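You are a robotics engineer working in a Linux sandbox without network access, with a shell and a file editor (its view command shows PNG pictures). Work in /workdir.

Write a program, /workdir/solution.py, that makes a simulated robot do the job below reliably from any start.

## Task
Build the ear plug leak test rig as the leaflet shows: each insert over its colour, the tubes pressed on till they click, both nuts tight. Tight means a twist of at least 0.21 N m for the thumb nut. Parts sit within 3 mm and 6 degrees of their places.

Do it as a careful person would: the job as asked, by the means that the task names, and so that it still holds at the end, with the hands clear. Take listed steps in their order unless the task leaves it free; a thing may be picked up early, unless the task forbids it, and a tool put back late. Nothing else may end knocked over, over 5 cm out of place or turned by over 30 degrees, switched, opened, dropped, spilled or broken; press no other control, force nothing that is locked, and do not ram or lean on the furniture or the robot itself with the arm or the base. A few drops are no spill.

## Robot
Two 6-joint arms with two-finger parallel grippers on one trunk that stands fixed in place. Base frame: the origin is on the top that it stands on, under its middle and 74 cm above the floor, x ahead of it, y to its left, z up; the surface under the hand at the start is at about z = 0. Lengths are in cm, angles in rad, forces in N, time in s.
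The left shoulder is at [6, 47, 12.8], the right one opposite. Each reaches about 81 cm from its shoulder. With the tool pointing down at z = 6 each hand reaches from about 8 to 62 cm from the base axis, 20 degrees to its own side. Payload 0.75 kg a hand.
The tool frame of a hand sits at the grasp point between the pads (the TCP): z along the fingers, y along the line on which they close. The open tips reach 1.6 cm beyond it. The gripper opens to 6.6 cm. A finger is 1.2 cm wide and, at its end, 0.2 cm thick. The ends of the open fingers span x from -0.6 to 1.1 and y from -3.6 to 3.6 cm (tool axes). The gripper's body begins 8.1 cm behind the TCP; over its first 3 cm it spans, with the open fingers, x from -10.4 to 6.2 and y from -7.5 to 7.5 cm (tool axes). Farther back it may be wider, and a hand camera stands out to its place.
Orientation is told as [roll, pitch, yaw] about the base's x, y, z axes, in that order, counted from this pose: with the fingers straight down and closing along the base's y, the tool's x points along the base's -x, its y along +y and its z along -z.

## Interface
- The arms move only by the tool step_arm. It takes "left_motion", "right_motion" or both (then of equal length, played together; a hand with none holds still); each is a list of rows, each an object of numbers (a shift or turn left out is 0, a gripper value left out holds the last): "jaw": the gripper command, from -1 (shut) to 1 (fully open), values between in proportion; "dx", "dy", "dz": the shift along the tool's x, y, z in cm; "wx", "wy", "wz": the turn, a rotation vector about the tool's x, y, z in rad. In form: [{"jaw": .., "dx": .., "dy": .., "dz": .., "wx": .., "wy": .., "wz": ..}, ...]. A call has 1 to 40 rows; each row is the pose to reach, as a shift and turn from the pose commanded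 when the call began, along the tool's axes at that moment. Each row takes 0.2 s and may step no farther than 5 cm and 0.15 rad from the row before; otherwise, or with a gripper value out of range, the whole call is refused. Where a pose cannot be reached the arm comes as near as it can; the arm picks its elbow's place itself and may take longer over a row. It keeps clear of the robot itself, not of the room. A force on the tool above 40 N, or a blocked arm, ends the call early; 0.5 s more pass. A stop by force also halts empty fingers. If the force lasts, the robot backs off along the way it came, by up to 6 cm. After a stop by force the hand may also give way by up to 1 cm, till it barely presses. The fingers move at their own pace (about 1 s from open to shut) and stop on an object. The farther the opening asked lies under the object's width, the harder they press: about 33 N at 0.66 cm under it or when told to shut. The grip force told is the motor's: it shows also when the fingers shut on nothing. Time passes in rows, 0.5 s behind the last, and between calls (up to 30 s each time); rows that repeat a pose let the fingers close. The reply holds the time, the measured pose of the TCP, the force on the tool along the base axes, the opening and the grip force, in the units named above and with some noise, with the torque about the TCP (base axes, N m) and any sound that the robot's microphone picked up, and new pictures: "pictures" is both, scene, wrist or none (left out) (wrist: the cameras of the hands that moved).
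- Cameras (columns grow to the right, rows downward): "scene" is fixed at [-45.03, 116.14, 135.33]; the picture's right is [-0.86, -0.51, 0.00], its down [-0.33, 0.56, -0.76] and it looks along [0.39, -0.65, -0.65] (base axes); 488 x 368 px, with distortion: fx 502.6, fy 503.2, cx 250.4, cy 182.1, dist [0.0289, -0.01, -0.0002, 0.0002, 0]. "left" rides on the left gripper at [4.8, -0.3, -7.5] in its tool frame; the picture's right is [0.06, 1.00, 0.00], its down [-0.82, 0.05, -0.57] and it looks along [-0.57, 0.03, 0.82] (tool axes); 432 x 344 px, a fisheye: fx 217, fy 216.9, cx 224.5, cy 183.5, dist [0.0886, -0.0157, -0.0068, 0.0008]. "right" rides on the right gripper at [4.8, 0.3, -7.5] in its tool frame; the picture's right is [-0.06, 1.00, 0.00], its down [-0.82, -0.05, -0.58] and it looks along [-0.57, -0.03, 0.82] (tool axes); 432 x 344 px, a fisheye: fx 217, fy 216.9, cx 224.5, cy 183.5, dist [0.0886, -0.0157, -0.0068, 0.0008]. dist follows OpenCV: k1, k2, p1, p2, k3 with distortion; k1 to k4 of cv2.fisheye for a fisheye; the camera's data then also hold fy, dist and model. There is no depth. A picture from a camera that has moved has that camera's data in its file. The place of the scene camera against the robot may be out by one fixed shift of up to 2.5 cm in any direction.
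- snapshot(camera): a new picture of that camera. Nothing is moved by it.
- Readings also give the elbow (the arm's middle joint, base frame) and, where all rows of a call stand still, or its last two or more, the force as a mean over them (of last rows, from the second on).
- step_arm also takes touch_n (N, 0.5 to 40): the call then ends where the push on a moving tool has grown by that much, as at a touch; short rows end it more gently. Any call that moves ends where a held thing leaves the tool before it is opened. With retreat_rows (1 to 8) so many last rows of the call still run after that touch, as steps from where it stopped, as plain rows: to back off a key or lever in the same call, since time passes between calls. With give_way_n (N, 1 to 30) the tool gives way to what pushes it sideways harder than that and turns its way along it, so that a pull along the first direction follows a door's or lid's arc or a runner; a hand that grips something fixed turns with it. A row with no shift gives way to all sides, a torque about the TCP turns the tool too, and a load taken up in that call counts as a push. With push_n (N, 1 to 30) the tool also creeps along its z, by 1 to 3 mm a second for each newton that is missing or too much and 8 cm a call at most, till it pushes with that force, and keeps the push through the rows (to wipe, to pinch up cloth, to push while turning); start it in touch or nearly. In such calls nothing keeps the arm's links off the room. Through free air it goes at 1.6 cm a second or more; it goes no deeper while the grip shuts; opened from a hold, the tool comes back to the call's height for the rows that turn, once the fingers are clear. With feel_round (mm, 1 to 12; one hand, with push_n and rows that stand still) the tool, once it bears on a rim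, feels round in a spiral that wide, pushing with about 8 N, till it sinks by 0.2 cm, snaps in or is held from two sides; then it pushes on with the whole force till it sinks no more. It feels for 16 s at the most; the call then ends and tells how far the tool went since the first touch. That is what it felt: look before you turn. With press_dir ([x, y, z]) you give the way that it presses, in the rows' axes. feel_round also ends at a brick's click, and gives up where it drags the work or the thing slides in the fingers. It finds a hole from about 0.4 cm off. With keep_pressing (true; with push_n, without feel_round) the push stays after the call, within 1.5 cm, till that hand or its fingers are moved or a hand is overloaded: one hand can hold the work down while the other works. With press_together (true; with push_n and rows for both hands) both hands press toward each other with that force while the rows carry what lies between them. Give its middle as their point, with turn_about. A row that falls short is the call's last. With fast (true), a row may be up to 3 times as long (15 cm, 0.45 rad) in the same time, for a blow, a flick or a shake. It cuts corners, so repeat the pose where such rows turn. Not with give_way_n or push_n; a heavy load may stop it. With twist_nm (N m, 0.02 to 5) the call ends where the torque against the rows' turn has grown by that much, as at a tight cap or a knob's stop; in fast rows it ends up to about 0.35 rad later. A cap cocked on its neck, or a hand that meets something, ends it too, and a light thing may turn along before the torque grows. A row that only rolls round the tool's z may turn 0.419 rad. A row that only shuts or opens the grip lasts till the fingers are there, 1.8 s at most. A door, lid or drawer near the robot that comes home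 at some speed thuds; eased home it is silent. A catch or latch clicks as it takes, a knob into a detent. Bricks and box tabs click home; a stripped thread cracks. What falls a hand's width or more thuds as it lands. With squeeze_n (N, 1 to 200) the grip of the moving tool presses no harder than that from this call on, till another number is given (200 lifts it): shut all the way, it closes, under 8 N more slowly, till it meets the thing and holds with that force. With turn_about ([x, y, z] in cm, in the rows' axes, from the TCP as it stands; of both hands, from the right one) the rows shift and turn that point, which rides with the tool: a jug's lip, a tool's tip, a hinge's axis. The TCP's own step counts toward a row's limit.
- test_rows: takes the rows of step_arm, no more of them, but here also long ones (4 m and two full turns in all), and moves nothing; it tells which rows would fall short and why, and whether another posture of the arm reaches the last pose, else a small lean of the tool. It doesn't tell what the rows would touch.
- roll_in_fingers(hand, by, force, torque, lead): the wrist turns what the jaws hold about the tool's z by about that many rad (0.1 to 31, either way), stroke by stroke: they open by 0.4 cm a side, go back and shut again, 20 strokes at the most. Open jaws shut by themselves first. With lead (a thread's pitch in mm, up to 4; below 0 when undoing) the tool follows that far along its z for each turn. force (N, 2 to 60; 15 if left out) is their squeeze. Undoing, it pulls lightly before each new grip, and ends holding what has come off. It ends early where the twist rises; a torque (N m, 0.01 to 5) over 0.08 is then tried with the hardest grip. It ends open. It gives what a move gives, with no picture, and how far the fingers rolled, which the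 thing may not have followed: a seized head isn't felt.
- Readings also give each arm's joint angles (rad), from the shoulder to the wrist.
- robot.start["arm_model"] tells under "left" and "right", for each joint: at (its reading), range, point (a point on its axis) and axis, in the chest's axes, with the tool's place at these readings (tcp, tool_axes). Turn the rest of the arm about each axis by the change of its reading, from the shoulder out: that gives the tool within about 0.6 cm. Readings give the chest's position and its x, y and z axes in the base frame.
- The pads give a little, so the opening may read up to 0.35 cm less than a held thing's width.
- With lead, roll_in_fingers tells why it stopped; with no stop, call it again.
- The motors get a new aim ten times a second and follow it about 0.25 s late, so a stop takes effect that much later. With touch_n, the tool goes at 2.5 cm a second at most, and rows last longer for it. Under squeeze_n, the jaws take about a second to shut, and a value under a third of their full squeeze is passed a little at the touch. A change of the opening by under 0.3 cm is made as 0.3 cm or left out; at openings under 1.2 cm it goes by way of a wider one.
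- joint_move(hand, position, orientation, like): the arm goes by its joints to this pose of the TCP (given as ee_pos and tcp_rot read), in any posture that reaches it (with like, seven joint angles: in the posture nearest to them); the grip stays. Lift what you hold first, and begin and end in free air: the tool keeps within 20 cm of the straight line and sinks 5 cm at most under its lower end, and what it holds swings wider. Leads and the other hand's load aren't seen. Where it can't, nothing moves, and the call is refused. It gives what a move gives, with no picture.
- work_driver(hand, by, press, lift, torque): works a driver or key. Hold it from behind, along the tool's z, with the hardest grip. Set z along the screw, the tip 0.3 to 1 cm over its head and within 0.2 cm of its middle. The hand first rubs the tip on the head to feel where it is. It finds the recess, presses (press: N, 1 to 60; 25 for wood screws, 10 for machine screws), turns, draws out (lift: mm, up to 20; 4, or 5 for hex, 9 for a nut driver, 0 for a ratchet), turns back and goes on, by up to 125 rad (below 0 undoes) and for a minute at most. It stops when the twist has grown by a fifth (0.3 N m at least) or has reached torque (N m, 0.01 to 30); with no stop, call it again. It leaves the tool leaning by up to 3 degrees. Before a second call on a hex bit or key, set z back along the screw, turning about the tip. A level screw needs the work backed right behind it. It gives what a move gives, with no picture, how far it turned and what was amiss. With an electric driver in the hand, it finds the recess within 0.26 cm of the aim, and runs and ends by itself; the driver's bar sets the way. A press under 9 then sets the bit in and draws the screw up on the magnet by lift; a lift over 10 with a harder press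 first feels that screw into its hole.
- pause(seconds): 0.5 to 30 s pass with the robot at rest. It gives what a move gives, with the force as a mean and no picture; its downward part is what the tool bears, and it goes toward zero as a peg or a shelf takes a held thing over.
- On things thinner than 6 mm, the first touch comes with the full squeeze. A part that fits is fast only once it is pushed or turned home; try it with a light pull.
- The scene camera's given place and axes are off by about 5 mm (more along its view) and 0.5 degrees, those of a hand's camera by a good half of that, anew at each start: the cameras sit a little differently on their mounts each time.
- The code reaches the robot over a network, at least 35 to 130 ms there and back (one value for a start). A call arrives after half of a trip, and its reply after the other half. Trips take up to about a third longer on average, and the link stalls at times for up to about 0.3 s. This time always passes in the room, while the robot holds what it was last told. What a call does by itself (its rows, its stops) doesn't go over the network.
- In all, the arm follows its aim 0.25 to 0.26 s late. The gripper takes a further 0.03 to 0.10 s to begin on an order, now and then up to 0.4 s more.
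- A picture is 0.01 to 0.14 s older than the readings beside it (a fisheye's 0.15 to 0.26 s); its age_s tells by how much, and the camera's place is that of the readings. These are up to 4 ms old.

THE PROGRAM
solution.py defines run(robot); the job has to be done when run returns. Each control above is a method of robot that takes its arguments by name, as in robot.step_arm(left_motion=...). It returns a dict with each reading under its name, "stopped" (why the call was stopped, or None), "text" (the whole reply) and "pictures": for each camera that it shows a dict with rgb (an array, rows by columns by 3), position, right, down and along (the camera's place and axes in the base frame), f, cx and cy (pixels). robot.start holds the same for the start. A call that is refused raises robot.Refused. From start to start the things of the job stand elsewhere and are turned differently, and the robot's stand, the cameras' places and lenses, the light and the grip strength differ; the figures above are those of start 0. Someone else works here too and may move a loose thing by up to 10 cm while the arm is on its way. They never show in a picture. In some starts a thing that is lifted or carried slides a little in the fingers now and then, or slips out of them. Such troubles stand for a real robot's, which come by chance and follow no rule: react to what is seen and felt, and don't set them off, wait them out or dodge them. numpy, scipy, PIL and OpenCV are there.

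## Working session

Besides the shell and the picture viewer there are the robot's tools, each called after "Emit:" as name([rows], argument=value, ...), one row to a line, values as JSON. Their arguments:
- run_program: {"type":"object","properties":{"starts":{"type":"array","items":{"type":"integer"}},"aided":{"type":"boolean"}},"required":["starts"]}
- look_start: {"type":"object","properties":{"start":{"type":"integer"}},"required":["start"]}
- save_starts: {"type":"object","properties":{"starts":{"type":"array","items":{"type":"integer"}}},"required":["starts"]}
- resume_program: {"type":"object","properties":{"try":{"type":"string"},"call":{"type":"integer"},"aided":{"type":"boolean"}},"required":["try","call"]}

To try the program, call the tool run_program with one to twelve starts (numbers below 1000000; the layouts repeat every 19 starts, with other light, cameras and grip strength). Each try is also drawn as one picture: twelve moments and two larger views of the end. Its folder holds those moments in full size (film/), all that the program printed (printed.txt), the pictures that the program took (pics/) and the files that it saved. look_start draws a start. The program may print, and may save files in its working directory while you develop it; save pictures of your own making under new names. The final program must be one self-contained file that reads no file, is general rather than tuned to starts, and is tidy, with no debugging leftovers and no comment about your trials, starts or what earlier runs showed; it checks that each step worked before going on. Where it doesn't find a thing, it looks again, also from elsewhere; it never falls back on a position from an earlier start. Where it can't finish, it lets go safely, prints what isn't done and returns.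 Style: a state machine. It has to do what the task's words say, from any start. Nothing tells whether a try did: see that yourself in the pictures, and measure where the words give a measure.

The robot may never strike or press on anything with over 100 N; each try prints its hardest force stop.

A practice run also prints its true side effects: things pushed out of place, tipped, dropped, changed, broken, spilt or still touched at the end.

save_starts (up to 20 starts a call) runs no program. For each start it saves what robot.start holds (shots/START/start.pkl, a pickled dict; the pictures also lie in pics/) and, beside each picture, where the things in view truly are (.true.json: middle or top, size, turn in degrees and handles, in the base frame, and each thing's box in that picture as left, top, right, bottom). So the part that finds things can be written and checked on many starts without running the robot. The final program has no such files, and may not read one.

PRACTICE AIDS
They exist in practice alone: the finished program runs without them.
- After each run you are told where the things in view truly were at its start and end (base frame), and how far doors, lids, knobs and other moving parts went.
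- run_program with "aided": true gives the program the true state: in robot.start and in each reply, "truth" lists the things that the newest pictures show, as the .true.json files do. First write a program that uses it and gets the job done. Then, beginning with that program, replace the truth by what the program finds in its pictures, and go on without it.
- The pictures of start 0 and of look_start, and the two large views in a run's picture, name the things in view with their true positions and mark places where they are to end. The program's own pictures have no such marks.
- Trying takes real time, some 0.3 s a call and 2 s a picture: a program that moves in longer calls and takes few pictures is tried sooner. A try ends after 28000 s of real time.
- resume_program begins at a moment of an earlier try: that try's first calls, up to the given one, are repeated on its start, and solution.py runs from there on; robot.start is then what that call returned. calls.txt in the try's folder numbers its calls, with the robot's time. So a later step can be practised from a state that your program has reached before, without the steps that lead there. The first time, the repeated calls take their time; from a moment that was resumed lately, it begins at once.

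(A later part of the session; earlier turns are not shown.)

```bash
cd /workdir && cat src/50_world.py; sed -n 303,312p src/80_builder.py
```

```text
# ------------------------------------------------------------------------------------- world

@dataclass(eq=False)
class Body:
    kind: str
    tone: str
    pose: np.ndarray
    seat: np.ndarray = None  # its pose on the base, once it is part of the rig
    sightings: list = field(default_factory=list)  # (arm, joints, mount, fit) since it last moved

    def __post_init__(self):
        self.shape = SHAPES[self.kind]

    @property
    def centre(self):
        return apply(self.pose, self.shape.skin.mean(0))

    def is_near(self, pose):
        """Whether the pose lies within 3 mm and 6 degrees of this one."""
        swing = untwist(inv(self.pose) @ pose)[:3 if self.shape.boxes else 2]
        return norm(apply(pose, self.shape.skin.mean(0)) - self.centre) < 0.3 and norm(swing) < 0.1


# How each thing lies on the table: its pose from the middle of its footprint, and that footprint.
LYING_TUBE = shift(x=-4.0, z=1.55) @ turn(y=np.pi / 2)
LEANING_LEAFLET = shift(y=-4.0) @ turn(x=1.222)
RESTING = {"leaflet": (LEANING_LEAFLET, 42.0, 8.0), "deck": (np.eye(4), 22.4, 5.0), "bar": (np.eye(4), 22.4, 4.0),
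           "tray": (np.eye(4), 15.6, 4.4), "tube": (LYING_TUBE, 8.0, 3.2), "insert": (np.eye(4), 3.4, 3.4),
           "nut": (np.eye(4), 2.6, 2.6)}
INVENTORY = [(kind, "grey") for kind in ("leaflet", "deck", "bar", "tray", "tube", "tube", "tube")]
INVENTORY += [("insert", colour) for colour in LABELS] + [("nut", "brass")] * 2
CELL = 0.4
GRID = np.stack(np.meshgrid(np.arange(-16, 68, CELL), np.arange(-64, 64, CELL), [1.0]), -1)[:, :, 0]


class TopView:
    """Several views merged into a plan of the table, to find things by their footprints."""

    def __init__(self, views, tall):
        cells = GRID.reshape(-1, 3)
        self.votes = {name: np.zeros(len(cells)) for name in [*TONES, "dark", "all"]}
        for view in views:
            camera = view.camera()
            local = apply(inv(camera), cells)
            pixels = view.project(local)
            seen = (local[:, 2] > 0) & view.pick(view.clear, pixels) & (norm(local) < 2.2 * camera[2, 3])
            for body in tall:
                eye = apply(inv(body.pose), camera[:3, 3])
                seen[seen] = ~body.shape.hides(eye, apply(inv(body.pose), cells[seen]), grow=0.5)
            weight = seen * (camera[2, 3] / norm(local)) ** 4
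            tones = view.pick(view.tones, pixels)
            for name, index in TONE_INDEX.items():
                self.votes[name] += weight * (tones == index)
            self.votes["dark"] += weight * (tones == TONE_INDEX["grey"]) * (view.pick(view.colour, pixels)[:, 2] < -0.3)
            self.votes["all"] += weight
        self.known = self.votes["all"] > 0

    def erase(self, body):
        self.known &= body.shape.distance(apply(inv(body.pose), GRID.reshape(-1, 3))) > 0.8

    def candidates(self, kind, tone, count):
        """The likeliest resting poses of a thing, best first."""
        rest, length, width = RESTING[kind]
        votes = {"bar": self.votes["dark"], "deck": self.votes["grey"] - self.votes["dark"]}.get(kind, self.votes[tone])
        share = (self.known * votes / (self.votes["all"] + 1e-9)).reshape(GRID.shape[:2]).astype(np.float32)
        known = self.known.reshape(share.shape).astype(np.float32)
        reach = int((np.hypot(length, width) / 2 + 2.5) / CELL)
        x, y = np.meshgrid(*[CELL * np.arange(-reach, reach + 1)] * 2)
        yaws = [0.0] if length == width else np.arange(-np.pi, 0, 2.0 / max(length, 15))
        best, best_yaw = np.zeros(share.shape), np.zeros(share.shape)
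        for yaw in yaws:
            along, across = x * np.cos(yaw) + y * np.sin(yaw), y * np.cos(yaw) - x * np.sin(yaw)
            outside = np.maximum(abs(along) - length / 2, abs(across) - width / 2)
            border = (outside > 0.3) & (outside < 1.8) & ((across < 0) | (kind != "leaflet"))
            inner, outer = ((zone / zone.sum()).astype(np.float32) for zone in (outside < 0, border))
            blur = [cv2.filter2D(layer, -1, zone, borderType=cv2.BORDER_CONSTANT)
                    for layer, zone in ((share, inner), (known, inner), (share, outer), (known, outer))]
            score = blur[0] / np.maximum(blur[1], 0.75) - blur[2] / np.maximum(blur[3], 0.5)
            best_yaw[score > best] = yaw
            best = np.maximum(best, score)
        for _ in range(count):
            cell = np.unravel_index(best.argmax(), best.shape)
            if best[cell] < 0.4:
                return
            yield shift(*GRID[cell][:2]) @ turn(z=best_yaw[cell]) @ rest
            best[norm(GRID - GRID[cell]) < 0.3 * length + 2] = 0


class World:
    """Where the things are, and the calibration of both arms, from all the pictures so far."""

    def __init__(self, arms):
        self.arms = arms
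        self.base = None
        self.bodies = []   # the base and every part that is not in a hand
        self.retired = []  # things as they lay before they moved: these still calibrate
        self.unfound = list(INVENTORY)
        self.last_seen = {}

    def loose(self, kind, tone):
        return [body for body in self.bodies if (body.kind, body.tone) == (kind, tone) and body.seat is None]

    def fitter(self, view, body, doubt=0.4, tilt=0.015, camera=None):
        """The fitter for a standing thing near its known pose."""
        to_camera = inv(view.camera() if camera is None else camera)
        blockers = [(other.shape, to_camera @ other.pose) for other in self.bodies if other is not body] + view.loads
        yaw = min(1.5 * doubt / np.ptp(body.shape.skin, axis=0).max(), 0.3)
        axes = to_camera @ shift(*body.centre[:2], body.pose[2, 3])
        sigma = (tilt, tilt, yaw, doubt, doubt, min(doubt, 0.3 + 10 * tilt))
        return Fitter(view, body.shape, body.tone, to_camera @ body.pose, axes, sigma, blockers)

    def note(self, view, body, fit):
        body.sightings.append((view.arm, view.joints, view.mount, fit))

    def forget(self, body):
        """The thing has moved or may have: its earlier sightings no longer place it."""
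        if body.sightings:
            self.retired.append(Body(body.kind, body.tone, body.pose, sightings=body.sightings))
        body.sightings = []

    def solve(self, rounds=2):
        """Gauss-Newton over the calibration and the x, y and yaw of all things seen on the table."""
        things = [body for body in self.bodies + self.retired if body.sightings]
        slot = {arm: 18 * k + np.arange(18) for k, arm in enumerate(self.arms)}
        size = 18 * len(self.arms)
        for _ in range(rounds):
            hessian = np.diag(np.r_[np.tile(CALIBRATION_SIGMA, len(self.arms)), np.tile([1.0, 30, 30], len(things))] ** -2)
            gradient = hessian @ np.r_[np.concatenate([arm.errors for arm in self.arms]), np.zeros(3 * len(things))]
            for k, body in enumerate(things):
                to_body, sliding = adjoint(inv(body.pose)), adjoint(shift(*body.centre))[:, 2:5]
                for arm, joints, mount, fit in body.sightings:
                    camera, by_errors = arm.camera(joints, mount)
                    miss = untwist(inv(fit.pose) @ inv(camera) @ body.pose) - fit.target
                    jacobian = to_body @ np.hstack([-by_errors, sliding])
                    weighted = jacobian.T @ fit.information / (1 + miss @ fit.information @ miss / 16)
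                    index = np.r_[slot[arm], size + 3 * k + np.arange(3)]
                    hessian[np.ix_(index, index)] += weighted @ jacobian
                    gradient[index] += weighted @ miss
            step = -np.linalg.solve(hessian, gradient)
            for arm in self.arms:
                arm.errors = arm.errors + step[slot[arm]]
            for body, (yaw, x, y) in zip(things, step[size:].reshape(-1, 3)):
                body.pose = shift(*body.centre + (x, y, 0)) @ turn(z=yaw) @ shift(*-body.centre) @ body.pose
        self.move_rig(self.base.pose)

    def move_rig(self, pose):
        self.base.pose = pose
        for body in self.bodies:
            if body.seat is not None:
                body.pose = self.base.pose @ body.seat

    @staticmethod
    def bases_from_labels(view):
        """The poses of the base that pairs of blue and green patches suggest."""
        camera = view.camera()
        cells = GRID.reshape(-1, 3) + (0, 0, BASE_TOP - 1.0)
        local = apply(inv(camera), cells)
        pixels = view.project(local)
        tones = np.where(view.pick(view.clear, pixels) & (norm(local) < 55), view.pick(view.tones, pixels), 0)
        spots = []
        for colour in ("blue", "green"):
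            patches = (tones == TONE_INDEX[colour]).reshape(GRID.shape[:2]).astype(np.uint8)
            _, _, stats, middles = cv2.connectedComponentsWithStats(cv2.dilate(patches, np.ones((3, 3))))
            spots.append(GRID[0, 0, :2] + CELL * middles[1:][stats[1:, cv2.CC_STAT_AREA] > 25])
        return [shift(*(blue + green) / 2) @ turn(z=np.arctan2(*(green - blue)[::-1])) @ shift(y=-LABEL_Y)
                for blue, green in itertools.product(*spots) if abs(norm(green - blue) - 10.4) < 1.5]

    def find_base(self, views):
        """Locks on to the base by its labels, which gives the first calibration."""
        for view in views:
            for pose in self.bases_from_labels(view):
                fit = self.fitter(view, Body("base", "grey", pose), 0.5, 0.04).run(thorough=True)
                if fit.good() and fit.count > 120 and fit.matched > 0.7:
                    if self.base is None:
                        self.base = Body("base", "grey", pose)
                        self.bodies.insert(0, self.base)
                    self.note(view, self.base, fit)
                    self.solve(4)
                    break

    def join(self, plate):
        """A plate on the posts has no play, so its edges count as the base's from now on."""
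        self.bodies.remove(plate)
        self.base.shape = self.base.shape.topped_with(plate.shape, plate.seat[2, 3])

    def refind_base(self, view):
        """Finds the base again after it may have moved; tells whether the view showed it."""
        known = self.base.pose
        for pose in [known] + self.bases_from_labels(view):
            self.move_rig(pose)
            fit = self.fitter(view, self.base, 1.0).run(thorough=True)
            if fit.good() and fit.count > 80 and fit.matched > 0.7:
                self.forget(self.base)
                self.note(view, self.base, fit)
                self.solve(4)
                return True
        self.move_rig(known)
        return False

    def sight(self, views, body, doubt, tilt=0.015):
        """Notes the thing in each view that shows it well; tells in how many it should have shown."""
        chances = 0
        for view in sorted(views, key=lambda view: norm(view.camera()[:3, 3] - body.centre)):
            camera = view.camera()
            local = apply(inv(camera), body.centre)
            if norm(local) < 2.2 * camera[2, 3] and (body.kind in ("base", "leaflet") or
                                                     view.pick(view.clear, view.project(local))):
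                fit = self.fitter(view, body, doubt, tilt).run()
                chances += fit.count >= 20
                if fit.good():
                    self.note(view, body, fit)
        return chances

    def detect(self, views):
        """Adds the things that the views show and that are not found yet."""
        plan = TopView(views, [body for body in self.bodies if body.kind in ("base", "leaflet") or body.seat is not None])
        for body in self.bodies:
            plan.erase(body)
        for kind, tone in dict.fromkeys(self.unfound):
            for pose in plan.candidates(kind, tone, self.unfound.count((kind, tone)) + 3):
                body = Body(kind, tone, pose)
                chances = self.sight(views, body, 2.0 if kind == "leaflet" else 0.7)
                if any(fit.whole for *_, fit in body.sightings) and len(body.sightings) >= 0.4 * chances:
                    self.bodies.append(body)
                    self.solve()
                    plan.erase(body)
                    self.unfound.remove((kind, tone))
                    if (kind, tone) not in self.unfound:
                        break

    def resight(self, views):
        """Fits everything afresh in the views, now that the calibration is better."""
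        for body in self.bodies:
            earlier, body.sightings = body.sightings, []
            self.sight(views, body, 0.3)
            body.sightings = body.sightings or earlier
        self.solve(3)

    def update(self, view):
        """Checks the standing things against a new view. Gives those that it showed; drops those that are gone."""
        camera, shown = view.camera(), []
        for body in [body for body in self.bodies if body.seat is None and norm(body.centre - camera[:3, 3]) < 42]:
            fitter = self.fitter(view, body)
            fit = fitter.run()
            if fit.good():
                miss = untwist(inv(fit.pose) @ fitter.guess) - fit.target
                if miss @ fit.information @ miss > 60:
                    if body is self.base and not (fit.count > 80 and fit.matched > 0.7):
                        continue
                    self.forget(body)
                self.note(view, body, fit)
                shown.append(body)
            elif (body.kind in WIDTH and not fit.plausible() and fitter.share(fitter.guess, "table") > 0.6
                  and norm(body.centre - camera[:3, 3]) < 2 * camera[2, 3]):
                self.lose(body)
        self.solve()
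        return shown

    def base_as_seen(self, view):
        """The base's pose as the newest view has it: the calibration leaves a millimetre or so in each posture."""
        fit, to_camera = self.base.sightings[-1][-1], inv(view.camera())
        miss = untwist(inv(fit.pose) @ to_camera @ self.base.pose) - fit.target
        scatter = adjoint(inv(fit.pose)) * ([0.004] * 3 + [0.15] * 3)
        gain = scatter @ scatter.T @ fit.information
        return self.base.pose @ twist(-np.linalg.solve(np.eye(6) + gain, gain @ miss))

    def remove(self, body):
        self.forget(body)
        self.bodies.remove(body)

    def lose(self, body):
        if body in self.bodies:
            self.remove(body)
        self.unfound.append((body.kind, body.tone))
        self.last_seen[body.kind, body.tone] = body.centre


        return self.approach

    def reroute(self):
        """Finds a way on for the part as it now sits in the hand: to the rig, or to the table for a fresh grip."""
        self.space, self.spot, step = Space(self.world.bodies), None, self.step_for(self.part)
        self.grip_tries += 1
        key = self.arm, id(self.grip)
        self.drop = self.drops(self.space, step, [(0, self.grip)]).get(key)
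        if self.drop is None or step is not self.step or not (self.grip_seen and self.holding()) or self.grip_tries > 3:
            held = {key: Station(self.arm, self.grip, np.eye(4), 0, self.arm.joints, 0)}
```

```bash
cd /workdir && cat src/60_motion.py; cat dev/dbg.py dev/e3.py
```

```text
# ------------------------------------------------------------------------------------ motion

FULL_OPENING = 6.6
STIFFNESS = np.array([4300, 21000, 42000, 7000, 3700, 1040])  # of each joint's drive, in N cm per rad


def jaw_for(opening):
    return np.clip(2 * opening / FULL_OPENING - 1, -1, 1)


def friction(joints):
    """Command minus reading for each joint at rest, and by how much more it trails when it moves."""
    reach = rot((0, joints[1], 0))[0] @ UPPER_ARM + FOREARM * np.sin(joints[1] + joints[2])
    shoulder = 0.45 * max(reach, 20) - 1
    return np.array([[0, -3 - shoulder, -6, 0, 0, 0], [3, shoulder, 7, 3, 5, 3]]) * 1e-3


class Arm(Kinematics):
    """Moves one arm along joint paths and makes up for its friction and sag."""

    def __init__(self, name, link):
        super().__init__(name)
        self.link = link
        self.aim = self.joints                       # the readings that the last move was to reach
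        self.command = self.nominal_tool(self.aim)   # the pose that the robot was last told
        self.sag = np.zeros((2, 6))                  # what the friction model misses, for each way
        self.lead = np.zeros(6)                      # from -1 to 1: the way each joint is being driven
        self.adrift = True                           # the robot has changed its command by itself

    @property
    def joints(self):
        return self.read_joints(self.link.readings)

    @property
    def opening(self):
        return self.link.readings[self.name + "_gripper_width"]

    @property
    def squeezing(self):
        return self.link.readings[self.name + "_grasp_force"] > 4

    def command_for(self, joints):
        middle, slack = friction(joints)
        return joints + middle + self.lead * slack + (self.sag * [1 - self.lead, 1 + self.lead]).mean(0)

    def learn(self, gain):
        share = np.array([0.7 - 0.3 * self.lead, 0.7 + 0.3 * self.lead])
        self.sag = np.clip(self.sag + gain * share * (self.aim - self.joints), -0.02, 0.02)

    def send(self, commands, jaw=None, picture=False, **options):
        """Plays one row for each set of joint commands; gives the last reply."""
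        for first in range(0, len(commands), 40):
            poses = [self.nominal_tool(joints) for joints in commands[first:first + 40]]
            rows = [dict(zip(("wx", "wy", "wz", "dx", "dy", "dz"), untwist(inv(self.command) @ pose).tolist()))
                    for pose in poses]
            if jaw is not None:
                rows = [dict(row, jaw=float(jaw)) for row in rows]
            if picture and first + 40 >= len(commands):
                options["pictures"] = "wrist"
            reply = self.link.call("step_arm", **{self.name + "_motion": rows}, **options)
            self.command = poses[-1]
            self.heed(reply)
        return reply

    def heed(self, reply):
        if reply["stopped"] or "out of reach" in reply["text"]:
            self.lose_track()
            raise Setback(f"the arm has stopped ({reply['stopped'] or 'out of reach'})")

    def lose_track(self):
        self.aim = self.joints
        self.command = self.nominal_tool(self.aim)
        self.adrift = True

    def set_joints(self, aim, lead):
        """Tells the robot a nearby pose as an absolute one, which it takes up more exactly than a row."""
        self.aim, self.lead = aim, lead
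        joints = self.command_for(aim)
        self.command = self.nominal_tool(joints)
        attitude = Rotation.from_matrix((self.command @ inv(DOWN))[:3, :3]).as_euler("xyz")
        reply = self.link.call("joint_move", hand=self.name, position=self.command[:3, 3].tolist(),
                               orientation=attitude.tolist(), like=np.insert(joints, 2, 0).tolist())
        self.adrift = False
        self.heed(reply)

    def anchor(self):
        if self.adrift:
            self.set_joints(self.joints, np.zeros(6))

    def nudge(self, pose, learn=True):
        """A move of some millimetres. Joints that are in place stay where their friction holds them."""
        aim = self.path([pose])[0]
        gap = aim - self.joints
        self.set_joints(aim, np.sign(gap) * (abs(gap) > 0.0009))
        if learn:
            self.learn(0.4)

    def follow(self, path, learn=True, **options):
        """Takes the readings through the path, one row for each entry."""
        start = self.joints
        wanted = np.clip(75 * np.diff(np.vstack([start, path]), axis=0) / friction(start)[1], -1, 1)
        ramp = int(3 * abs(wanted[0] - self.lead).max())
        commands = []
        for joints, lead in zip([start] * ramp + list(path), [wanted[0]] * ramp + list(wanted)):
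            self.lead = self.lead + np.clip(lead - self.lead, -1 / 3, 1 / 3)
            commands.append(self.command_for(joints))
        self.aim = path[-1]
        self.send(commands, **options)
        if learn:
            self.learn(0.5)

    def pace(self, fine, step, **options):
        """Follows a finely given joint path at step cm a row, easing in and out."""
        poses = [self.nominal_tool(joints) for joints in fine]
        moves = np.array([untwist(inv(a) @ b) for a, b in zip(poses, poses[1:])])
        way = np.r_[0, np.cumsum(np.maximum(norm(moves[:, 3:]), 32 * norm(moves[:, :3])))]
        for count in itertools.count(1):
            rows = np.arange(count)
            steps = np.minimum(step, np.minimum(0.3 * 2.0 ** rows, 0.12 * 2.0 ** rows[::-1]))
            if steps.sum() >= way[-1]:
                break
        marks = np.cumsum(steps) * way[-1] / steps.sum()
        self.follow(np.array([np.interp(marks, way, column) for column in fine.T]).T, **options)

    def glide(self, waypoints, step=3.0, **options):
        """Goes by the joints through the waypoints, in free air."""
        self.anchor()
        corners = np.vstack([self.joints, waypoints])
        legs = [np.linspace(a, b, 13)[:-1] for a, b in zip(corners, corners[1:])]
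        self.pace(np.vstack(legs + [corners[-1]]), step, **options)

    def path(self, poses):
        path = [self.joints_for(pose, margin=-0.02) for pose in poses]
        if any(joints is None for joints in path):
            raise Setback("the way is out of reach")

    def straight(self, pose, step, **options):
        """Takes the tool along a straight line to the pose."""
        start = self.tool(self.joints)
        gap = untwist(inv(start) @ pose)
        self.pace(self.path([start @ twist(share * gap) for share in np.linspace(0, 1, 21)]), step, **options)

    def winding(self, force):
        """By how much the commands lead the joints when the fingertips push down with the force."""
        links = self.true_links(self.aim)
        wrench = np.r_[np.cross(apply(links[-1], FINGERTIP), (0, 0, -force)), 0, 0, -force]
        return wrench @ self.jacobian(links) / STIFFNESS

    def push(self, pose, before, force):
        """Winds up the joints to push down with the force, and steers the tool back to the upright line through the pose."""
        self.aim = self.path([shift(z=self.tool(self.joints)[2, 3] - pose[2, 3]) @ pose])[0]
        self.lead = np.zeros(6)
        self.learn(0.6)
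        self.send([self.command_for(self.aim) + self.winding(now) for now in ((before + force) / 2, force, force)])

    @property
    def spun(self):
        """How far the wrist is turned about the tool's z."""
        return -self.side * self.joints[5]

    @property
    def torque(self):
        """The torque against a turn about the tool's z."""
        return -self.tool(self.joints)[:3, 2] @ self.link.readings[self.name + "_torque"]

    def spin(self, angle, speed):
        """Turns the wrist alone about the tool's z, by speed rad a row."""
        aims = np.linspace(self.aim, self.aim + (0, 0, 0, 0, 0, -self.side * angle), int(abs(angle) / speed) + 2)[1:]
        self.aim = aims[-1]
        self.send([self.command_for(aim) for aim in aims])

    def rest(self, rows=4, **options):
        """Stands still, with the command in the middle of the friction's range."""
        commands = []
        for _ in range(rows):
            self.lead = self.lead - np.clip(self.lead, -1 / 3, 1 / 3)
            commands.append(self.command_for(self.aim))
        return self.send(commands, **options)

    def set_opening(self, opening, rows=6, squeeze=200):
        self.rest(rows, jaw=jaw_for(opening), squeeze_n=squeeze)


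class Setback(Exception):
    """A step did not work; the state machine decides how to go on."""


class Link:
    """The connection to the robot, with its latest readings."""

    def __init__(self, robot):
        self.robot, self.readings = robot, dict(robot.start)
        self.clicked = False

    def call(self, name, **arguments):
        try:
            reply = getattr(self.robot, name)(**arguments)
        except self.robot.Refused as refusal:
            raise Setback(f"the robot refused a call ({refusal})") from refusal
        self.readings.update(reply)
        self.clicked |= bool(re.search(r"heard:.*(snap|click)", reply["text"]))
        return reply


def rd(a,name): return np.array(a.link.readings[f"{a.name}_{name}"])
Arm.read=rd
def overlay(b,view,name,extra=(),k=2):
    o=cv2.resize(view.lens['rgb'][...,::-1],None,fx=k,fy=k,interpolation=cv2.INTER_CUBIC);C=inv(view.camera())
    items=[(x.shape,C@x.pose,(0,0,255)) for x in b.world.bodies]+[(s,p,(255,0,255)) for s,p in list(view.loads)+list(extra)]
    for i,(s,p,col) in enumerate(items):
        f=Fitter(view,s,'grey',p,p,np.ones(6),[(a,c) for j,(a,c,_) in enumerate(items) if j!=i])
        for u in f.edges(p).pixels: cv2.circle(o,tuple((((u+.5)*k-.5)*16).astype(int)),10,col,-1,cv2.LINE_AA,4)
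    cv2.putText(o,name,(4,16),0,0.6,(0,255,255),1);cv2.imwrite(name+'.jpg',o)
_call=Link.call
def call(l,name,**k):
    r=_call(l,name,**k)
    if r['stopped'] or extra(r): print('   #%d %s'%(l.robot.n(),name),r['stopped'] or '',*extra(r))
    return r
Link.call=call
_straight=Arm.straight
def straight(a,pose,step,**k):
    _straight(a,pose,step,**k);M=a.tool(a.joints)
    if Debug.verbose: print('   #%d z %.2f err'%(a.link.robot.n(),pose[2,3]),((M-pose)[:3,3]*10).round(1),'F',a.read('force'),'w',a.opening)
Arm.straight=straight
_push=Arm.push
def push(a,pose,f0,f):
    c=a.link.clicked;_push(a,pose,f0,f)
    if Debug.pushes or c!=a.link.clicked: print('   push',f,((a.tool(a.joints)-pose)[:3,3]*10).round(1),a.read('force'),a.opening)
Arm.push=push
_turn=Builder.turn_nut
def turn_nut(b,angle,speed):
    _turn(b,angle,speed);print('%.2f'%b.arm.torque,end=' ')
Builder.turn_nut=turn_nut
def register():
    m=types.ModuleType(__name__);m.__dict__.update(globals());sys.modules[__name__]=m
class Debug(Builder):
    verbose=False;pushes=False
    def __init__(s,robot):
        s.spy=Spy(robot);super().__init__(s.spy);s.t0=time.time()
    def n(s): return s.spy.n()
    def dump(s,state):
        register();keep=(s.spy,s.space,s.view);s.spy=s.link.robot=s.space=None
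        if keep[2] is not None: s.view=copy.copy(s.view);s.view.slopes=s.view.colour=s.view.ridges=None
        try: pickle.dump((s,state,keep[0].n()),open('state%03d.pkl'%keep[0].n(),'wb'))
        finally: s.spy,s.space,s.view=keep;s.link.robot=s.spy
    @staticmethod
    def resume(robot,path):
        register();s,state,n=pickle.load(open(path,'rb'));s.spy=s.link.robot=Spy(robot);s.spy.first=n;s.t0=time.time()
        fresh=Builder(s.spy)
        if 'arm' not in s.__dict__: s.arm=s.pick.arm
        for k,v in fresh.__dict__.items(): s.__dict__.setdefault(k,v)
        for k,v in fresh.world.__dict__.items(): s.world.__dict__.setdefault(k,v)
        s.todo=STEPS[len(STEPS)-len(s.todo):]
        s.space=Space([x for x in s.world.bodies if x is not s.part])
        if s.view is not None:
            v=s.view;w=View(v.arm,{**s.link.readings,'pictures':{v.arm.name:v.lens}});v.arm.mounts.pop();v.slopes,v.colour=w.slopes,w.colour;v.classify(s.table_colour)
        return s,getattr(s,state)
    def look(s):
        g=s.grip;P=s.world.base.pose if s.world.base else None;old=list(s.world.bodies)
        try: shown=super().look()
        finally: overlay(s,s.view,'v%03d'%s.n())
        d=untwist(inv(P)@s.world.base.pose)
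        gd=None if g is None else untwist(g@inv(s.grip))*np.r_[[57.3]*3,[10]*3]
        print('   #%d look'%s.n(),''.join('B' if x.kind=='base' else x.kind[0] for x in shown),*(['base d %.1f %.1f %.1f'%(d[3]*10,d[4]*10,np.degrees(d[2]))] if norm(d[3:])>0.03 else []),*(['grip d',gd.round(1)] if g is not None and abs(gd).max()>0.8 else []),*(['UNSEEN'] if g is not None and not s.grip_seen else []),*(['miss',(s.misses()*[10,10,1]).round(2).tolist(),'Fz',s.arm.read('force')[2]] if g is not None and s.drop and norm(s.misses()[0,:2])<1 else []),*['GONE '+x.kind for x in old if x not in s.world.bodies])
        return shown
def drive(b,state,stop=lambda b,st:False,quiet=False):
    out=sys.stdout;notes=[]
    if quiet: sys.stdout=open('log.txt','w',buffering=1)
    try:
        while state:
            b.dump(state.__name__)
            if stop(b,state): break
            print('#%d t%.0f/%.0f %s %s'%(b.n(),b.link.readings['time'],time.time()-b.t0,state.__name__,b.step if b.todo else ''),flush=True)
            st=state
            try: state=state()
            except Setback as e: notes.append('#%d %s %s: %s'%(b.n(),st.__name__,b.step.kind if b.todo else '',str(e)[:70]));print('SETBACK',end=' ');state=b.after(e);continue
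            if state==b.approach or st==b.reroute: print('   ',b.drop.arm.name,b.part.centre,'cost %.1f %.1f'%(b.pick.cost,b.drop.cost),'tilt %.0f'%np.degrees(np.arctan2(-b.drop.grip[0,2],-b.drop.grip[2,2])),'h',b.pick.height,b.drop.height,'' if b.spot is None else b.spot[:2,3])
            if st==b.survey: print('   unfound',b.world.unfound)
    except Exception: print(traceback.format_exc()[-1200:]);notes.append(traceback.format_exc()[-500:])
    finally:
        b.spy.save();sys.stdout=out
        if quiet: print('left',len(b.todo),'real %.0f s'%(time.time()-b.t0));print('\n'.join(notes[:12]))
def run(robot):
    b=Debug(robot);drive(b,b.survey,quiet=True)
```

```bash
cd /workdir && cat src/70_planning.py
```

```text
# ---------------------------------------------------------------------------------- planning

FREE_AIR = 1.5  # the clearance that fast moves keep
LIFT = 5.5      # how high a part is lifted off the table
UNSEEN = 3.5    # the height of what may lie on the table unnoticed


def grip_at(x, z, tilt, back=0.0):
    """The tool in a part's frame, closing along its y, with a point back from the fingertips at (x, z)."""
    return shift(x=x, z=z) @ turn(y=tilt) @ DOWN @ shift(*(0, 0, back) - FINGERTIP)


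def make_grips():
    """The ways to hold each part, with a cost for each."""
    grips = {}
    for kind, tips in (("tray", 1.0), ("deck", 0.15), ("bar", 0.15)):
        grips[kind] = [(abs(tilt) + 0.25 * abs(x), grip_at(x, tips + 0.55 * abs(np.sin(tilt)), tilt))
                       for tilt in np.radians([-40, -30, -20, -14, -7, 0, 10, 20, 30]) for x in (-1.5, -0.75, 0, 0.75, 1.5)]
    grips["insert"] = [(1.5 * abs(tilt), grip_at(0, 1.9 + 0.3 * abs(tilt), tilt, 0.55))
                       for tilt in np.radians([-40, -25, -12, 0, 12, 25, 40])]
    grips["tube"] = [(cost, grip_at(0, height, np.radians(tilt), 1.25)) for cost, tilt, height in
                     ((0.5, -58, 5), (0.4, -45, 5.5), (0.3, -33, 6), (2.5, 33, 6), (1.3, 45, 5.5), (0.9, 58, 5))]
    grips["tube"] += [(1 + 0.1 * abs(height - 4), grip_at(0, height, tilt, 1.15))
                      for tilt in np.radians([-90, -79, -68, 68, 79, 90]) for height in (1.8, 4.0, 6.2)]
    grips["nut"] = [(0.0, shift(z=0.4 + FINGERTIP[2]) @ DOWN)]
    grips["nut"] += [(1 + abs(tilt), grip_at(0, 0.75 + 0.4 * abs(tilt), tilt, 0.55)) for tilt in (-0.6, -0.3, 0.3, 0.6)]
    return grips


def open_for(kind):
    return min(WIDTH[kind] + 1.6, FULL_OPENING)


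GRIPS = make_grips()
ON_NUT = GRIPS["nut"][:1]
ON_RIM = [(6 * abs(tilt), grip_at(-0.45 * np.sign(tilt), 8.0 + 0.55 * abs(np.sin(tilt)), tilt))
          for tilt in np.radians([0, -8, 8, -16, 16, -24, 24])]
ROUND = [turn(z=angle) for angle in np.arange(24) * np.pi / 12]
SYMMETRIES = {"tray": ROUND[::12], "deck": ROUND[::12], "bar": ROUND[::12], "insert": ROUND, "nut": ROUND,
              "tube": ROUND + [shift(z=8.0) @ turn(y=np.pi) @ spin for spin in ROUND]}
# What belongs to the robot and stands on the table: the trunk and the feet of the arms.
FIXTURES = [(Shape().rod(0, 4.9, 0, 8.0).rod(-1.5, 4.5, 8.0, 60.0), np.eye(4))]
FIXTURES += [(Shape().rod(0, 11.0, 0, 6.0).rod(0, 7.0, 6.0, 17.0), shift(6.0, y)) for y in (-47.0, 47.0)]


@dataclass
class Station:
    """A place where the tool takes or leaves a part, and the upright way to it from free air."""
    arm: Arm
    grip: np.ndarray      # the tool in the part's frame
    symmetry: np.ndarray  # the turn of the part's frame that the grip is counted in
    height: float
    top: np.ndarray       # the joints at the top of the way
    cost: float

    def tool(self, pose):
        return pose @ self.symmetry @ self.grip


class Space:
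    """The distance to the nearest obstacle on a grid, and ways for the arms through it."""

    LOW, HIGH, STEP, CAP = np.array([-24.0, -62.0, -1.0]), np.array([68.0, 62.0, 62.0]), 0.5, 7.0

    def __init__(self, bodies):
        self.posts = [apply(body.pose, POST_CORES) for body in bodies if body.kind == "base"]  # too thin for the grid
        self.field = np.full(np.rint((self.HIGH - self.LOW) / self.STEP).astype(int), self.CAP, np.float32)
        for shape, pose in FIXTURES + [(body.shape, body.pose) for body in bodies]:
            extent = apply(pose, shape.skin)
            first = np.maximum((extent.min(0) - self.CAP - 2 - self.LOW) / self.STEP, 0).astype(int)
            last = np.minimum((extent.max(0) + self.CAP + 2 - self.LOW) / self.STEP, self.field.shape).astype(int)
            window = tuple(slice(a, max(a, b)) for a, b in zip(first, last))
            cells = np.moveaxis(np.mgrid[window], 0, -1)
            gaps = shape.distance(apply(inv(pose), self.LOW + self.STEP * cells.reshape(-1, 3)))
            self.field[window] = np.minimum(self.field[window], gaps.reshape(cells.shape[:3]))

    def gap(self, points):
        index = np.moveaxis((points - self.LOW) / self.STEP, -1, 0)
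        return np.minimum(map_coordinates(self.field, index, order=1, mode="nearest"),
                          np.minimum(self.HIGH[0] - points[..., 0], self.HIGH[1] - abs(points[..., 1])))

    def clearance(self, arm, joints, opening, load=None, over_table=True):
        """The least gap round the hand, the forearm, the elbow and a load (points in the tool's frame)."""
        links = arm.true_links(joints)
        hand, tips = apply(links[-1], HAND_SKIN), apply(links[-1], fingers(opening).reshape(-1, 3))
        forearm = np.linspace(links[2, :3, 3], links[3, :3, 3], 8)
        low = np.vstack([hand, tips] + ([] if load is None else [apply(links[-1], load)]))
        table = low[:, 2].min() - UNSEEN if over_table else hand[:, 2].min()
        wall = self.HIGH[1] - abs(apply(links[1], UPPER_ARM * (0, 0, 1))[1]) - 8.0
        posts = [norm(np.maximum(abs(apply(inv(links[-1]), cores)[:, None] - HAND_MIDDLES) - HAND_HALVES, 0)).min() - 0.45
                 for cores in self.posts]
        return min(self.gap(low).min(), np.minimum(self.gap(forearm), forearm[:, 2]).min() - 3.2, table, wall, *posts)

    def way_out(self, points):
        """A small level shift that frees a part from what it lies against."""
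        shifts = np.vstack([np.zeros(3), ring(0.7, 12), ring(1.4, 12)])
        gaps = self.gap(points + shifts[:, None]).min(1)
        return shifts[np.argmax(np.minimum(gaps, 1.2) - 0.2 * norm(shifts))]

    def station(self, arm, kind, pose, grip, symmetry, rise, least=0.3):
        """The station for this grip on a part at the pose, or None. The part has to rise by rise at least."""
        tool = pose @ symmetry @ grip
        opening = open_for(kind)
        if tool[2, 2] > -0.45 or abs(tool[2, 1]) > 0.1 or apply(tool, fingers(opening))[..., 2].min() < -0.2:
            return None
        load, tightest, strain = apply(inv(symmetry @ grip), SHAPES[kind].skin), self.CAP, 0
        for height in np.r_[0, np.arange(1.0, rise, 1.5), np.arange(rise, 24, 1.5)]:
            joints = arm.joints_for(shift(z=height) @ tool)
            if joints is None:
                return None
            tightest = min(tightest, self.clearance(arm, joints, opening, over_table=False))
            if tightest < least:
                return None
            strain = max(strain, 0.75 - joints[2], 0.5 - joints[4], (abs(joints[[3, 5]]) - (1.3, 2.5)).max())
            if height >= rise and self.clearance(arm, joints, opening, load) >= FREE_AIR:
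                cost = 1.0 / min(tightest, 2.5) + 2 * strain + 0.02 * height + 0.1 * abs(joints[5]) + 0.1 * abs(joints[3])
                return Station(arm, grip, symmetry, height, joints, cost)
        return None

    def best_station(self, arm, kind, pose, grip, rise):
        stations = (self.station(arm, kind, pose, grip, symmetry, rise) for symmetry in SYMMETRIES[kind])
        return min(filter(None, stations), key=lambda station: station.cost, default=None)

    def stations(self, arms, kind, pose, rise, grips):
        """The best station for each arm and grip that has one."""
        found = {}
        for arm, (cost, grip) in itertools.product(arms, grips):
            station = self.best_station(arm, kind, pose, grip, rise)
            if station:
                station.cost += cost / 2
                found[arm, id(grip)] = station
        return found

    def reaches(self, arms, part):
        """Whether some grip takes the part with room to spare."""
        return any(self.station(arm, part.kind, part.pose, grip, symmetry, LIFT, least=0.6)
                   for _, grip in GRIPS[part.kind] for arm in arms for symmetry in SYMMETRIES[part.kind])

    @staticmethod
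    def direct(picks, drops):
        """The cheapest pair of stations with the same arm and grip: (cost, pick, drop)."""
        pairs = [(pick.cost + drops[key].cost, pick, drops[key]) for key, pick in picks.items() if key in drops]
        return min(pairs, key=lambda pair: pair[0], default=(np.inf, None, None))

    def free_spots(self, kind, arms):
        """Resting poses on the table that are handy for these arms, the roomiest first."""
        rest, length, width = RESTING[kind]
        yaws, spots = np.arange(1 if length == width else 8) * np.pi / 8, []
        for x, y, yaw in itertools.product(range(8, 46, 2), range(-30, 31, 2), yaws):
            pose = shift(x, y) @ turn(z=yaw) @ rest
            room = self.gap(apply(pose, SHAPES[kind].skin[::3])).min()
            strain = sum(max(norm(arm.shoulder[:2] - (x, y)) - 42, 0) for arm in arms)
            if room > 1.2:
                spots.append((12 / min(room, 6) + 0.2 * strain + 0.02 * abs(x - 20), pose))
        return [pose for _, pose in sorted(spots, key=lambda spot: spot[0])[:150]]

    def put_aside(self, arm, kind, grip):
        """Any spot on the table for the part in the hand: (its pose there, the station)."""
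        for pose in self.free_spots(kind, [arm]):
            station = self.best_station(arm, kind, pose, grip, LIFT)
            if station:
                return pose, station
        raise Setback("there is no spot to set the part down")

    def relay(self, kind, picks, drops):
        """A spot on the table from which the part can go on to the rig: (pick, drop at the spot, its pose there)."""
        if not picks or not drops:
            raise Setback("no grip reaches the part" if drops else "no grip reaches its place")

        def leg(stations, arm, pose):
            """The cheapest of the arm's stations, together with one at the spot: (cost, that station, this one)."""
            own = sorted((station for station in stations.values() if station.arm is arm), key=lambda station: station.cost)
            return min(((station.cost + other.cost, station, other) for station in own[:4]
                        if (other := self.best_station(arm, kind, pose, station.grip, LIFT))),
                       key=lambda option: option[0], default=None)

        options = []
        for giver, taker in itertools.product(*[dict.fromkeys(arm for arm, _ in stations) for stations in (picks, drops)]):
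            served = 0
            for pose in self.free_spots(kind, [giver, taker]):
                if served < 6 and (first := leg(picks, giver, pose)):
                    second = leg(drops, taker, pose)
                    options.append((first[0] + (second[0] if second else 100), first[1], first[2], pose))
                    served += second is not None
        if not options:
            raise Setback("there is no spot to pass the part on")
        return min(options, key=lambda option: option[0])[1:]

    def headroom(self, arm, opening, load):
        """How far the hand has to rise to be in free air, as far as it can."""
        tool, reached = arm.tool(arm.joints), 0.0
        for height in np.arange(0, 24.0):
            joints = arm.joints_for(shift(z=height) @ tool, margin=0)
            if joints is None:
                break
            reached = height
            if self.clearance(arm, joints, opening, load) >= FREE_AIR:
                break
        return reached

    def lookouts(self, arm, target, opening, load=None):
        """Joints from which the camera has the target in sight, from different sides, the easiest first."""
        found, bearing = [], (0, -0.2, 1) if load is None else (0.7, -0.45, 1)  # clear of the fingers and the load
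        for yaw in np.arange(12) * np.pi / 6:
            for height, pitch in ((15, -0.25), (21, -0.25), (15, 0.15), (21, 0.15), (27, -0.1), (24, 0.4)):
                tool = pointing_down((0, 0, 0), yaw, pitch)
                camera = tool @ arm.mount()
                ray = camera[:3, :3] @ bearing
                eye = target - ray * (height + 7 - target[2]) / -ray[2]
                joints = arm.joints_for(shift(*eye - camera[:3, 3]) @ tool, margin=0.15)
                if (joints is not None and self.gap(np.linspace(target, eye, 16)[4:]).min() > 0.5
                        and self.clearance(arm, joints, opening, load) > FREE_AIR + 1):
                    found.append((0.1 * height + abs(joints - arm.joints) @ (1, 1, 1, 0.5, 0.5, 0.3), joints))
                    break
        return sorted(found, key=lambda lookout: lookout[0])

    def passable(self, arm, start, goal, opening, load, margin):
        reach = abs(goal - start) @ (60, 60, 50, 25, 27, 13) + 1e-6
        share = 0.0
        while share < 1:
            spare = self.clearance(arm, start + share * (goal - start), opening, load) - margin
            if spare < 0:
                return False
            share += (1.5 * spare + 1.0) / reach
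        return True

    def route(self, arm, start, goal, opening, load=None):
        """Joint waypoints from start to goal, by a road map whose legs are checked as they are needed."""
        ends = [min(FREE_AIR - 0.2, 0.8 * self.clearance(arm, joints, opening, load) - 0.1) for joints in (start, goal)]
        nodes, rng, checked = [start, goal], np.random.default_rng(0), {}
        for size in (2, 30, 90):
            for _ in range(40 * size):
                if len(nodes) >= size:
                    break
                share = rng.choice([0, 1, rng.random()])
                near = arm.tool(start + share * (goal - start) + rng.normal(size=6) * 0.004 * size * rng.random())
                offset = rng.normal(size=3) * (0.2 * size * rng.random(), 0.2 * size * rng.random(), 0)
                joints = arm.joints_for(shift(*offset + (0, 0, rng.uniform(0, max(28 - near[2, 3], 3)))) @ near)
                if joints is not None and self.clearance(arm, joints, opening, load) > FREE_AIR + 0.5:
                    nodes.append(joints)
            scaled = np.array(nodes) * (45, 45, 35, 15, 15, 6)
            lengths = norm(scaled[:, None] - scaled) + 3.0
            while True:
                for leg, free in checked.items():
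                    lengths[leg] = lengths[leg[::-1]] = lengths[leg] if free else np.inf
                before = dijkstra(lengths, indices=1, return_predecessors=True)[1]
                if before[0] < 0:
                    break
                way = [0]
                while way[-1] != 1:
                    way.append(before[way[-1]])
                for a, b in zip(way, way[1:]):
                    if (a, b) not in checked:
                        margin = min([FREE_AIR] + [ends[k] for k in (a, b) if k < 2])
                        checked[a, b] = self.passable(arm, nodes[a], nodes[b], opening, load, margin)
                    if not checked[a, b]:
                        break
                else:
                    return [nodes[k] for k in way[1:]]
        raise Setback("there is no free way for the arm")
```

```bash
cd /workdir && cp -r src src_bak_ctx5 && cat dev/ed.py dev/q7.py dev/st.py && cat src/20_shapes.py
```

```text
def sub(f,a,b,n=1):
    f=__import__('glob').glob('/workdir/src/%s*.py'%f)[0] if str(f).isdigit() else f
    s=open(f).read();assert s.count(a)>=1,(f,a);assert n==0 or s.count(a)==1,('many',a);open(f,'w').write(s.replace(a,b))
exec(open('/workdir/dev/q6.py').read().split("if __name__=='__main__':\n  for run")[0])
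def at(run,n):
    s=max(x for x,_ in states(run) if x<n);b=state(run,s);v=viewof(b,run,n);b.link.readings.update(logof(run)[n][2]);b.view=v;b.arm=v.arm
    if b.grip is not None: b.measure_grip(v)
    return b,v
def desc(f): return 'n%d m%.2f w%.2f c%.2f'%(f.count,f.matched,f.weakest,f.coloured)
exec(open('/workdir/dev/replay.py').read().split("if __name__")[0])
import types
_m=types.ModuleType('<run_path>');_m.__dict__.update(globals());sys.modules['<run_path>']=_m
_logs={}
def state(run,n):
    return upgrade(pickle.load(open(f'/workdir/runs/{run}/state{n:03d}.pkl','rb'))[0])
def logof(run):
    if run not in _logs:
        L=pickle.load(open(f'/workdir/runs/{run}/log.pkl','rb'));first=min(int(f[-7:-4]) for f in glob.glob(f'/workdir/runs/{run}/state*.pkl'));_logs[run]={first+i:x for i,x in enumerate(L)}
    return _logs[run]
def viewof(b,run,n):
    r=logof(run)[n][2];arm=[a for a in b.arms if a.name in r['pictures']][0];v=View(arm,r);v.classify(b.table_colour);return v
def draw(v,items,box=None,k=3,gamma=0.7):
    o=cv2.resize((255*(v.lens['rgb'][...,::-1]/255.)**gamma).astype(np.uint8),None,fx=k,fy=k,interpolation=cv2.INTER_CUBIC)
    for s,p in items:
        f=Fitter(v,s,'grey',p,p,np.ones(6));_,_,pr,px,nm,_=f.edges(p)
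        if not len(px): continue
        off,fd=v.find_edges(px,nm,pr,2)
        for u,a,b_ in zip(px,off,fd): cv2.circle(o,tuple((((u+.5)*k-.5)*16).astype(int)),22,(0,255,255) if b_ and abs(a)<1 else (255,0,255),-1,cv2.LINE_AA,4)
    return o if box is None else o[box[1]*k:box[3]*k,box[0]*k:box[2]*k]
# ------------------------------------------------------------------------------------ shapes

class Shape:
    """Boxes and upright rods that fill a thing, and the edges that a camera sees of it."""

    def __init__(self):
        self.boxes, self.rods = [], []
        self.points, self.tangents = np.zeros((0, 3)), np.zeros((0, 3))
        self.printed = np.zeros(0, bool)  # a thin dark line, not the border between two faces
        self.fine = np.zeros(0, bool)     # a detail that shows only from close by
        self.skin = np.zeros((0, 3))

    def edge(self, points, tangents, printed=False, fine=False):
        self.points = np.vstack([self.points, points])
        self.fine = np.r_[self.fine, np.full(len(points), fine)]
        self.printed = np.r_[self.printed, np.full(len(points), printed)]
        self.tangents = np.vstack([self.tangents, np.broadcast_to(tangents, points.shape)])
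        return self

    def rectangle(self, x, y, half_x, half_y, z):
        for side in (-1, 1):
            along, across = spread(0.3 - half_x, half_x - 0.3, 0.8), spread(0.3 - half_y, half_y - 0.3, 0.6)
            self.edge(np.outer(along, [1, 0, 0]) + [x, y + side * half_y, z], [1, 0, 0])
            self.edge(np.outer(across, [0, 1, 0]) + [x + side * half_x, y, z], [0, 1, 0])
        return self

    def circle(self, x, radius, z, printed=False, fine=False):
        spokes = ring(1, int(10 + (7 if printed else 14) * radius))
        return self.edge(radius * spokes + [x, 0, z], np.cross([0, 0, 1], spokes), printed, fine)

    def box(self, half_x, half_y, top):
        low, high = np.array([-half_x, -half_y, 0]), np.array([half_x, half_y, top])
        self.boxes.append((low, high))
        self.skin = np.vstack([self.skin, box_skin(low, high, 1.0)])
        return self.rectangle(0, 0, half_x, half_y, 0).rectangle(0, 0, half_x, half_y, top)

    def rod(self, x, radius, bottom, top, rims=(0, 1)):
        self.rods.append((x, radius, bottom, top))
        self.skin = np.vstack([self.skin] + [ring(radius, 12) + [x, 0, z] for z in spread(bottom, top, 1.0)])
        for end in rims:
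            self.circle(x, radius, (bottom, top)[end])
        return self

    def topped_with(self, plate, z):
        """A copy with a plate lying on it at this height."""
        both, lift = copy.deepcopy(self), (0, 0, z)
        both.boxes += [(low + lift, high + lift) for low, high in plate.boxes]
        both.skin = np.vstack([self.skin, plate.skin + lift])
        return both.edge(plate.points + lift, plate.tangents)

    def outline(self, eye):
        """Edge points and their directions, with the flanks of the rods as seen from the eye."""
        kept = ~self.fine | (norm(eye) < 20)
        points = [self.points[kept]]
        for x, radius, bottom, top in self.rods:
            bearing = np.arctan2(eye[1], eye[0] - x)
            opening = np.arccos(radius / max(np.hypot(eye[0] - x, eye[1]), radius))
            heights = np.outer(spread(bottom + 0.2, top - 0.2, 0.6), [0, 0, 1])
            for angle in (bearing - opening, bearing + opening):
                points.append(heights + [x + radius * np.cos(angle), radius * np.sin(angle), 0])
        points = np.vstack(points)
        flanks = len(points) - kept.sum()
        tangents = np.vstack([self.tangents[kept], np.tile([0, 0, 1], (flanks, 1))])
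        return points, tangents, np.pad(self.printed[kept], (0, flanks))

    def ends(self, points):
        """Which of the points lie at the one end of a long thing, and which at the other."""
        size = np.ptp(self.skin, axis=0)
        way = ((points - self.skin.min(0)) / size)[:, size.argmax()]
        return [way < 0.2, way > 0.8] if size.max() > 6 else [way < np.inf]

    def hides(self, eye, points, grow=-0.04):
        """Which of the points the thing covers, seen from the eye."""
        rays = points - eye
        rays = np.where(abs(rays) < 1e-9, 1e-9, rays)
        hidden = np.zeros(len(points), bool)
        for low, high in self.boxes:
            a, b = (low - grow - eye) / rays, (high + grow - eye) / rays
            hidden |= np.maximum(np.minimum(a, b).max(1), 0) < np.minimum(np.maximum(a, b).min(1), 1)
        for x, radius, bottom, top in self.rods:
            origin, square = eye[:2] - [x, 0], (rays[:, :2] ** 2).sum(1)
            middle = -rays[:, :2] @ origin / square
            half = np.sqrt(np.maximum(middle ** 2 - (origin @ origin - (radius + grow) ** 2) / square, 0))
            a, b = (bottom - grow - eye[2]) / rays[:, 2], (top + grow - eye[2]) / rays[:, 2]
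            enter, leave = np.maximum(middle - half, np.minimum(a, b)), np.minimum(middle + half, np.maximum(a, b))
            hidden |= np.maximum(enter, 0) < np.minimum(leave, 1)
        return hidden

    def distance(self, points):
        """Signed distance of each point from the thing."""
        excess = [abs(points - (low + high) / 2) - (high - low) / 2 for low, high in self.boxes]
        excess += [np.c_[np.hypot(points[:, 0] - x, points[:, 1]) - radius,
                         abs(points[:, 2] - (bottom + top) / 2) - (top - bottom) / 2]
                   for x, radius, bottom, top in self.rods]
        return np.min([norm(np.maximum(e, 0)) + np.minimum(e.max(1), 0) for e in excess], axis=0)


POSTS = (-9.8, 9.8)
POST_TOP, THREAD_END = 19.0, 16.6
NUT_START, NUT_END, LEAD = 17.75, 17.0, 0.125 / (2 * np.pi)  # where the thread takes the nut, the bar's top, cm per rad
LABELS = {"blue": -5.2, "orange": 0.0, "green": 5.2}
LABEL_Y, BASE_TOP = -3.94, 1.6


def make_shapes():
    """Each part's frame lies in the middle of its underside, with x along its long side."""
    base = Shape().box(11.76, 4.94, 1.54)
    tray = Shape().box(7.8, 2.17, 2.6).rectangle(0, 0, 7.56, 1.93, 2.6)
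    deck = Shape().box(11.2, 2.5, 1.0)
    bar = Shape().box(11.2, 2.0, 1.2)
    for x in LABELS.values():
        base.rectangle(x, LABEL_Y, 2.17, 0.88, BASE_TOP)
        deck.circle(x, 1.26, 1.0)
        bar.circle(x, 0.92, 1.2)
    for x in POSTS:
        base.rod(x, 0.88, BASE_TOP, 5.6).rod(x, 0.39, 5.6, POST_TOP, rims=())
        deck.circle(x, 0.42, 1.0)
        bar.circle(x, 0.41, 1.2)
    tray.boxes[0][1][2] = 2.45  # its dividers end below the rim
    for x in (-2.71, -2.43, 2.43, 2.71):
        tray.edge(np.outer(spread(-1.6, 1.6, 0.6), [0, 1, 0]) + [x, 0, 2.45], [0, 1, 0])
    insert = Shape().rod(0, 1.11, 0, 1.0, rims=(0,)).rod(0, 1.905, 1.0, 2.2).rod(0, 1.215, 2.2, 3.21, rims=())
    insert.circle(0, 0.78, 3.39).rod(0, 0.28, 3.39, 4.4, rims=())
    for z in (2.64, 2.82, 3.21):
        insert.circle(0, 1.22, z, fine=True)
    tube = Shape().rod(0, 1.59, 0, 8.0).circle(0, 1.25, 0).circle(0, 1.25, 8.0)
    for z in range(2, 7):
        tube.circle(0, 1.57, z, printed=True)
    nut = Shape().rod(0, 1.41, 0.2, 1.5, rims=(1,)).rod(0, 1.47, 0.4, 1.2, rims=(0,)).circle(0, 0.44, 1.5)
    leaflet = Shape().rectangle(0, 14.1, 21.0, 14.1, 0)
    leaflet.boxes.append((np.array([-21.0, 0, -6.0]), np.array([21.0, 28.2, 0])))
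    leaflet.skin = box_skin((-19, 2, -0.1), (19, 26, 0), 3.0)
    return {"base": base, "tray": tray, "deck": deck, "insert": insert, "tube": tube, "bar": bar, "nut": nut,
            "leaflet": leaflet}


SHAPES = make_shapes()
WIDTH = {"tray": 4.4, "deck": 5.0, "bar": 4.0, "insert": 3.8, "tube": 3.2, "nut": 2.9}  # between the fingers

FINGERTIP = np.array([0.15, 0.0, 1.7])  # the middle of the fingers' ends, in the tool's frame
# Cross sections of a finger along the tool's z: z, x from, x to, y from, y to (y from the pad).
FINGER = np.array([[1.7, -0.4, 0.7, 0.0, 0.22], [0.0, -0.95, 1.1, 0.12, 0.87], [-2.0, -1.5, 1.62, 0.25, 1.52],
                   [-4.0, -2.15, 2.1, 0.4, 2.2], [-5.3, -2.55, 2.9, 0.45, 2.65], [-6.4, -2.1, 2.1, 0.5, 2.6],
                   [-8.1, -1.9, 2.0, 0.5, 2.65]])
# The rest of the hand: rail, motor, bracket and its box, camera, wrist.
HAND_BOXES = [((-3.6, -7.5, -10.6), (2.7, 7.5, -8.1)), ((-4.0, -3.2, -13.6), (2.0, 3.2, -10.6)),
              ((-7.0, -2.0, -13.5), (-4.0, 2.0, -10.8)), ((-11.2, -2.7, -13.5), (-7.0, 2.7, -9.3)),
              ((2.7, -1.0, -9.2), (6.2, 1.0, -6.9)), ((-3.6, -3.6, -22.0), (3.6, 3.6, -13.6))]
HAND_SKIN = np.vstack([box_skin(low, high, 1.3) for low, high in HAND_BOXES])
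HAND_MIDDLES, HAND_HALVES = np.mean(HAND_BOXES, axis=1), np.ptp(HAND_BOXES, axis=1) / 2
POST_CORES = np.array([(x, 0, z) for x in POSTS for z in np.arange(POST_TOP - 0.2, 8, -0.7)])


def finger_sections():
    """Points round each cross section of one finger, from the tip back."""
    sections = []
    for z in spread(FINGER[-1, 0], FINGER[0, 0], 0.7)[::-1]:
        x0, x1, y0, y1 = (np.interp(-z, -FINGER[:, 0], FINGER[:, k]) for k in range(1, 5))
        sections.append([(x, y, z) for x in np.linspace(x0, x1, 5) for y in (y0, y1)])
    return np.array(sections)


FINGER_SECTIONS = finger_sections()


def fingers(opening):
    """The sections of both fingers in the tool's frame."""
    one = FINGER_SECTIONS + [0, opening / 2, 0]
    return np.array([one, one * [1, -1, 1]])
```

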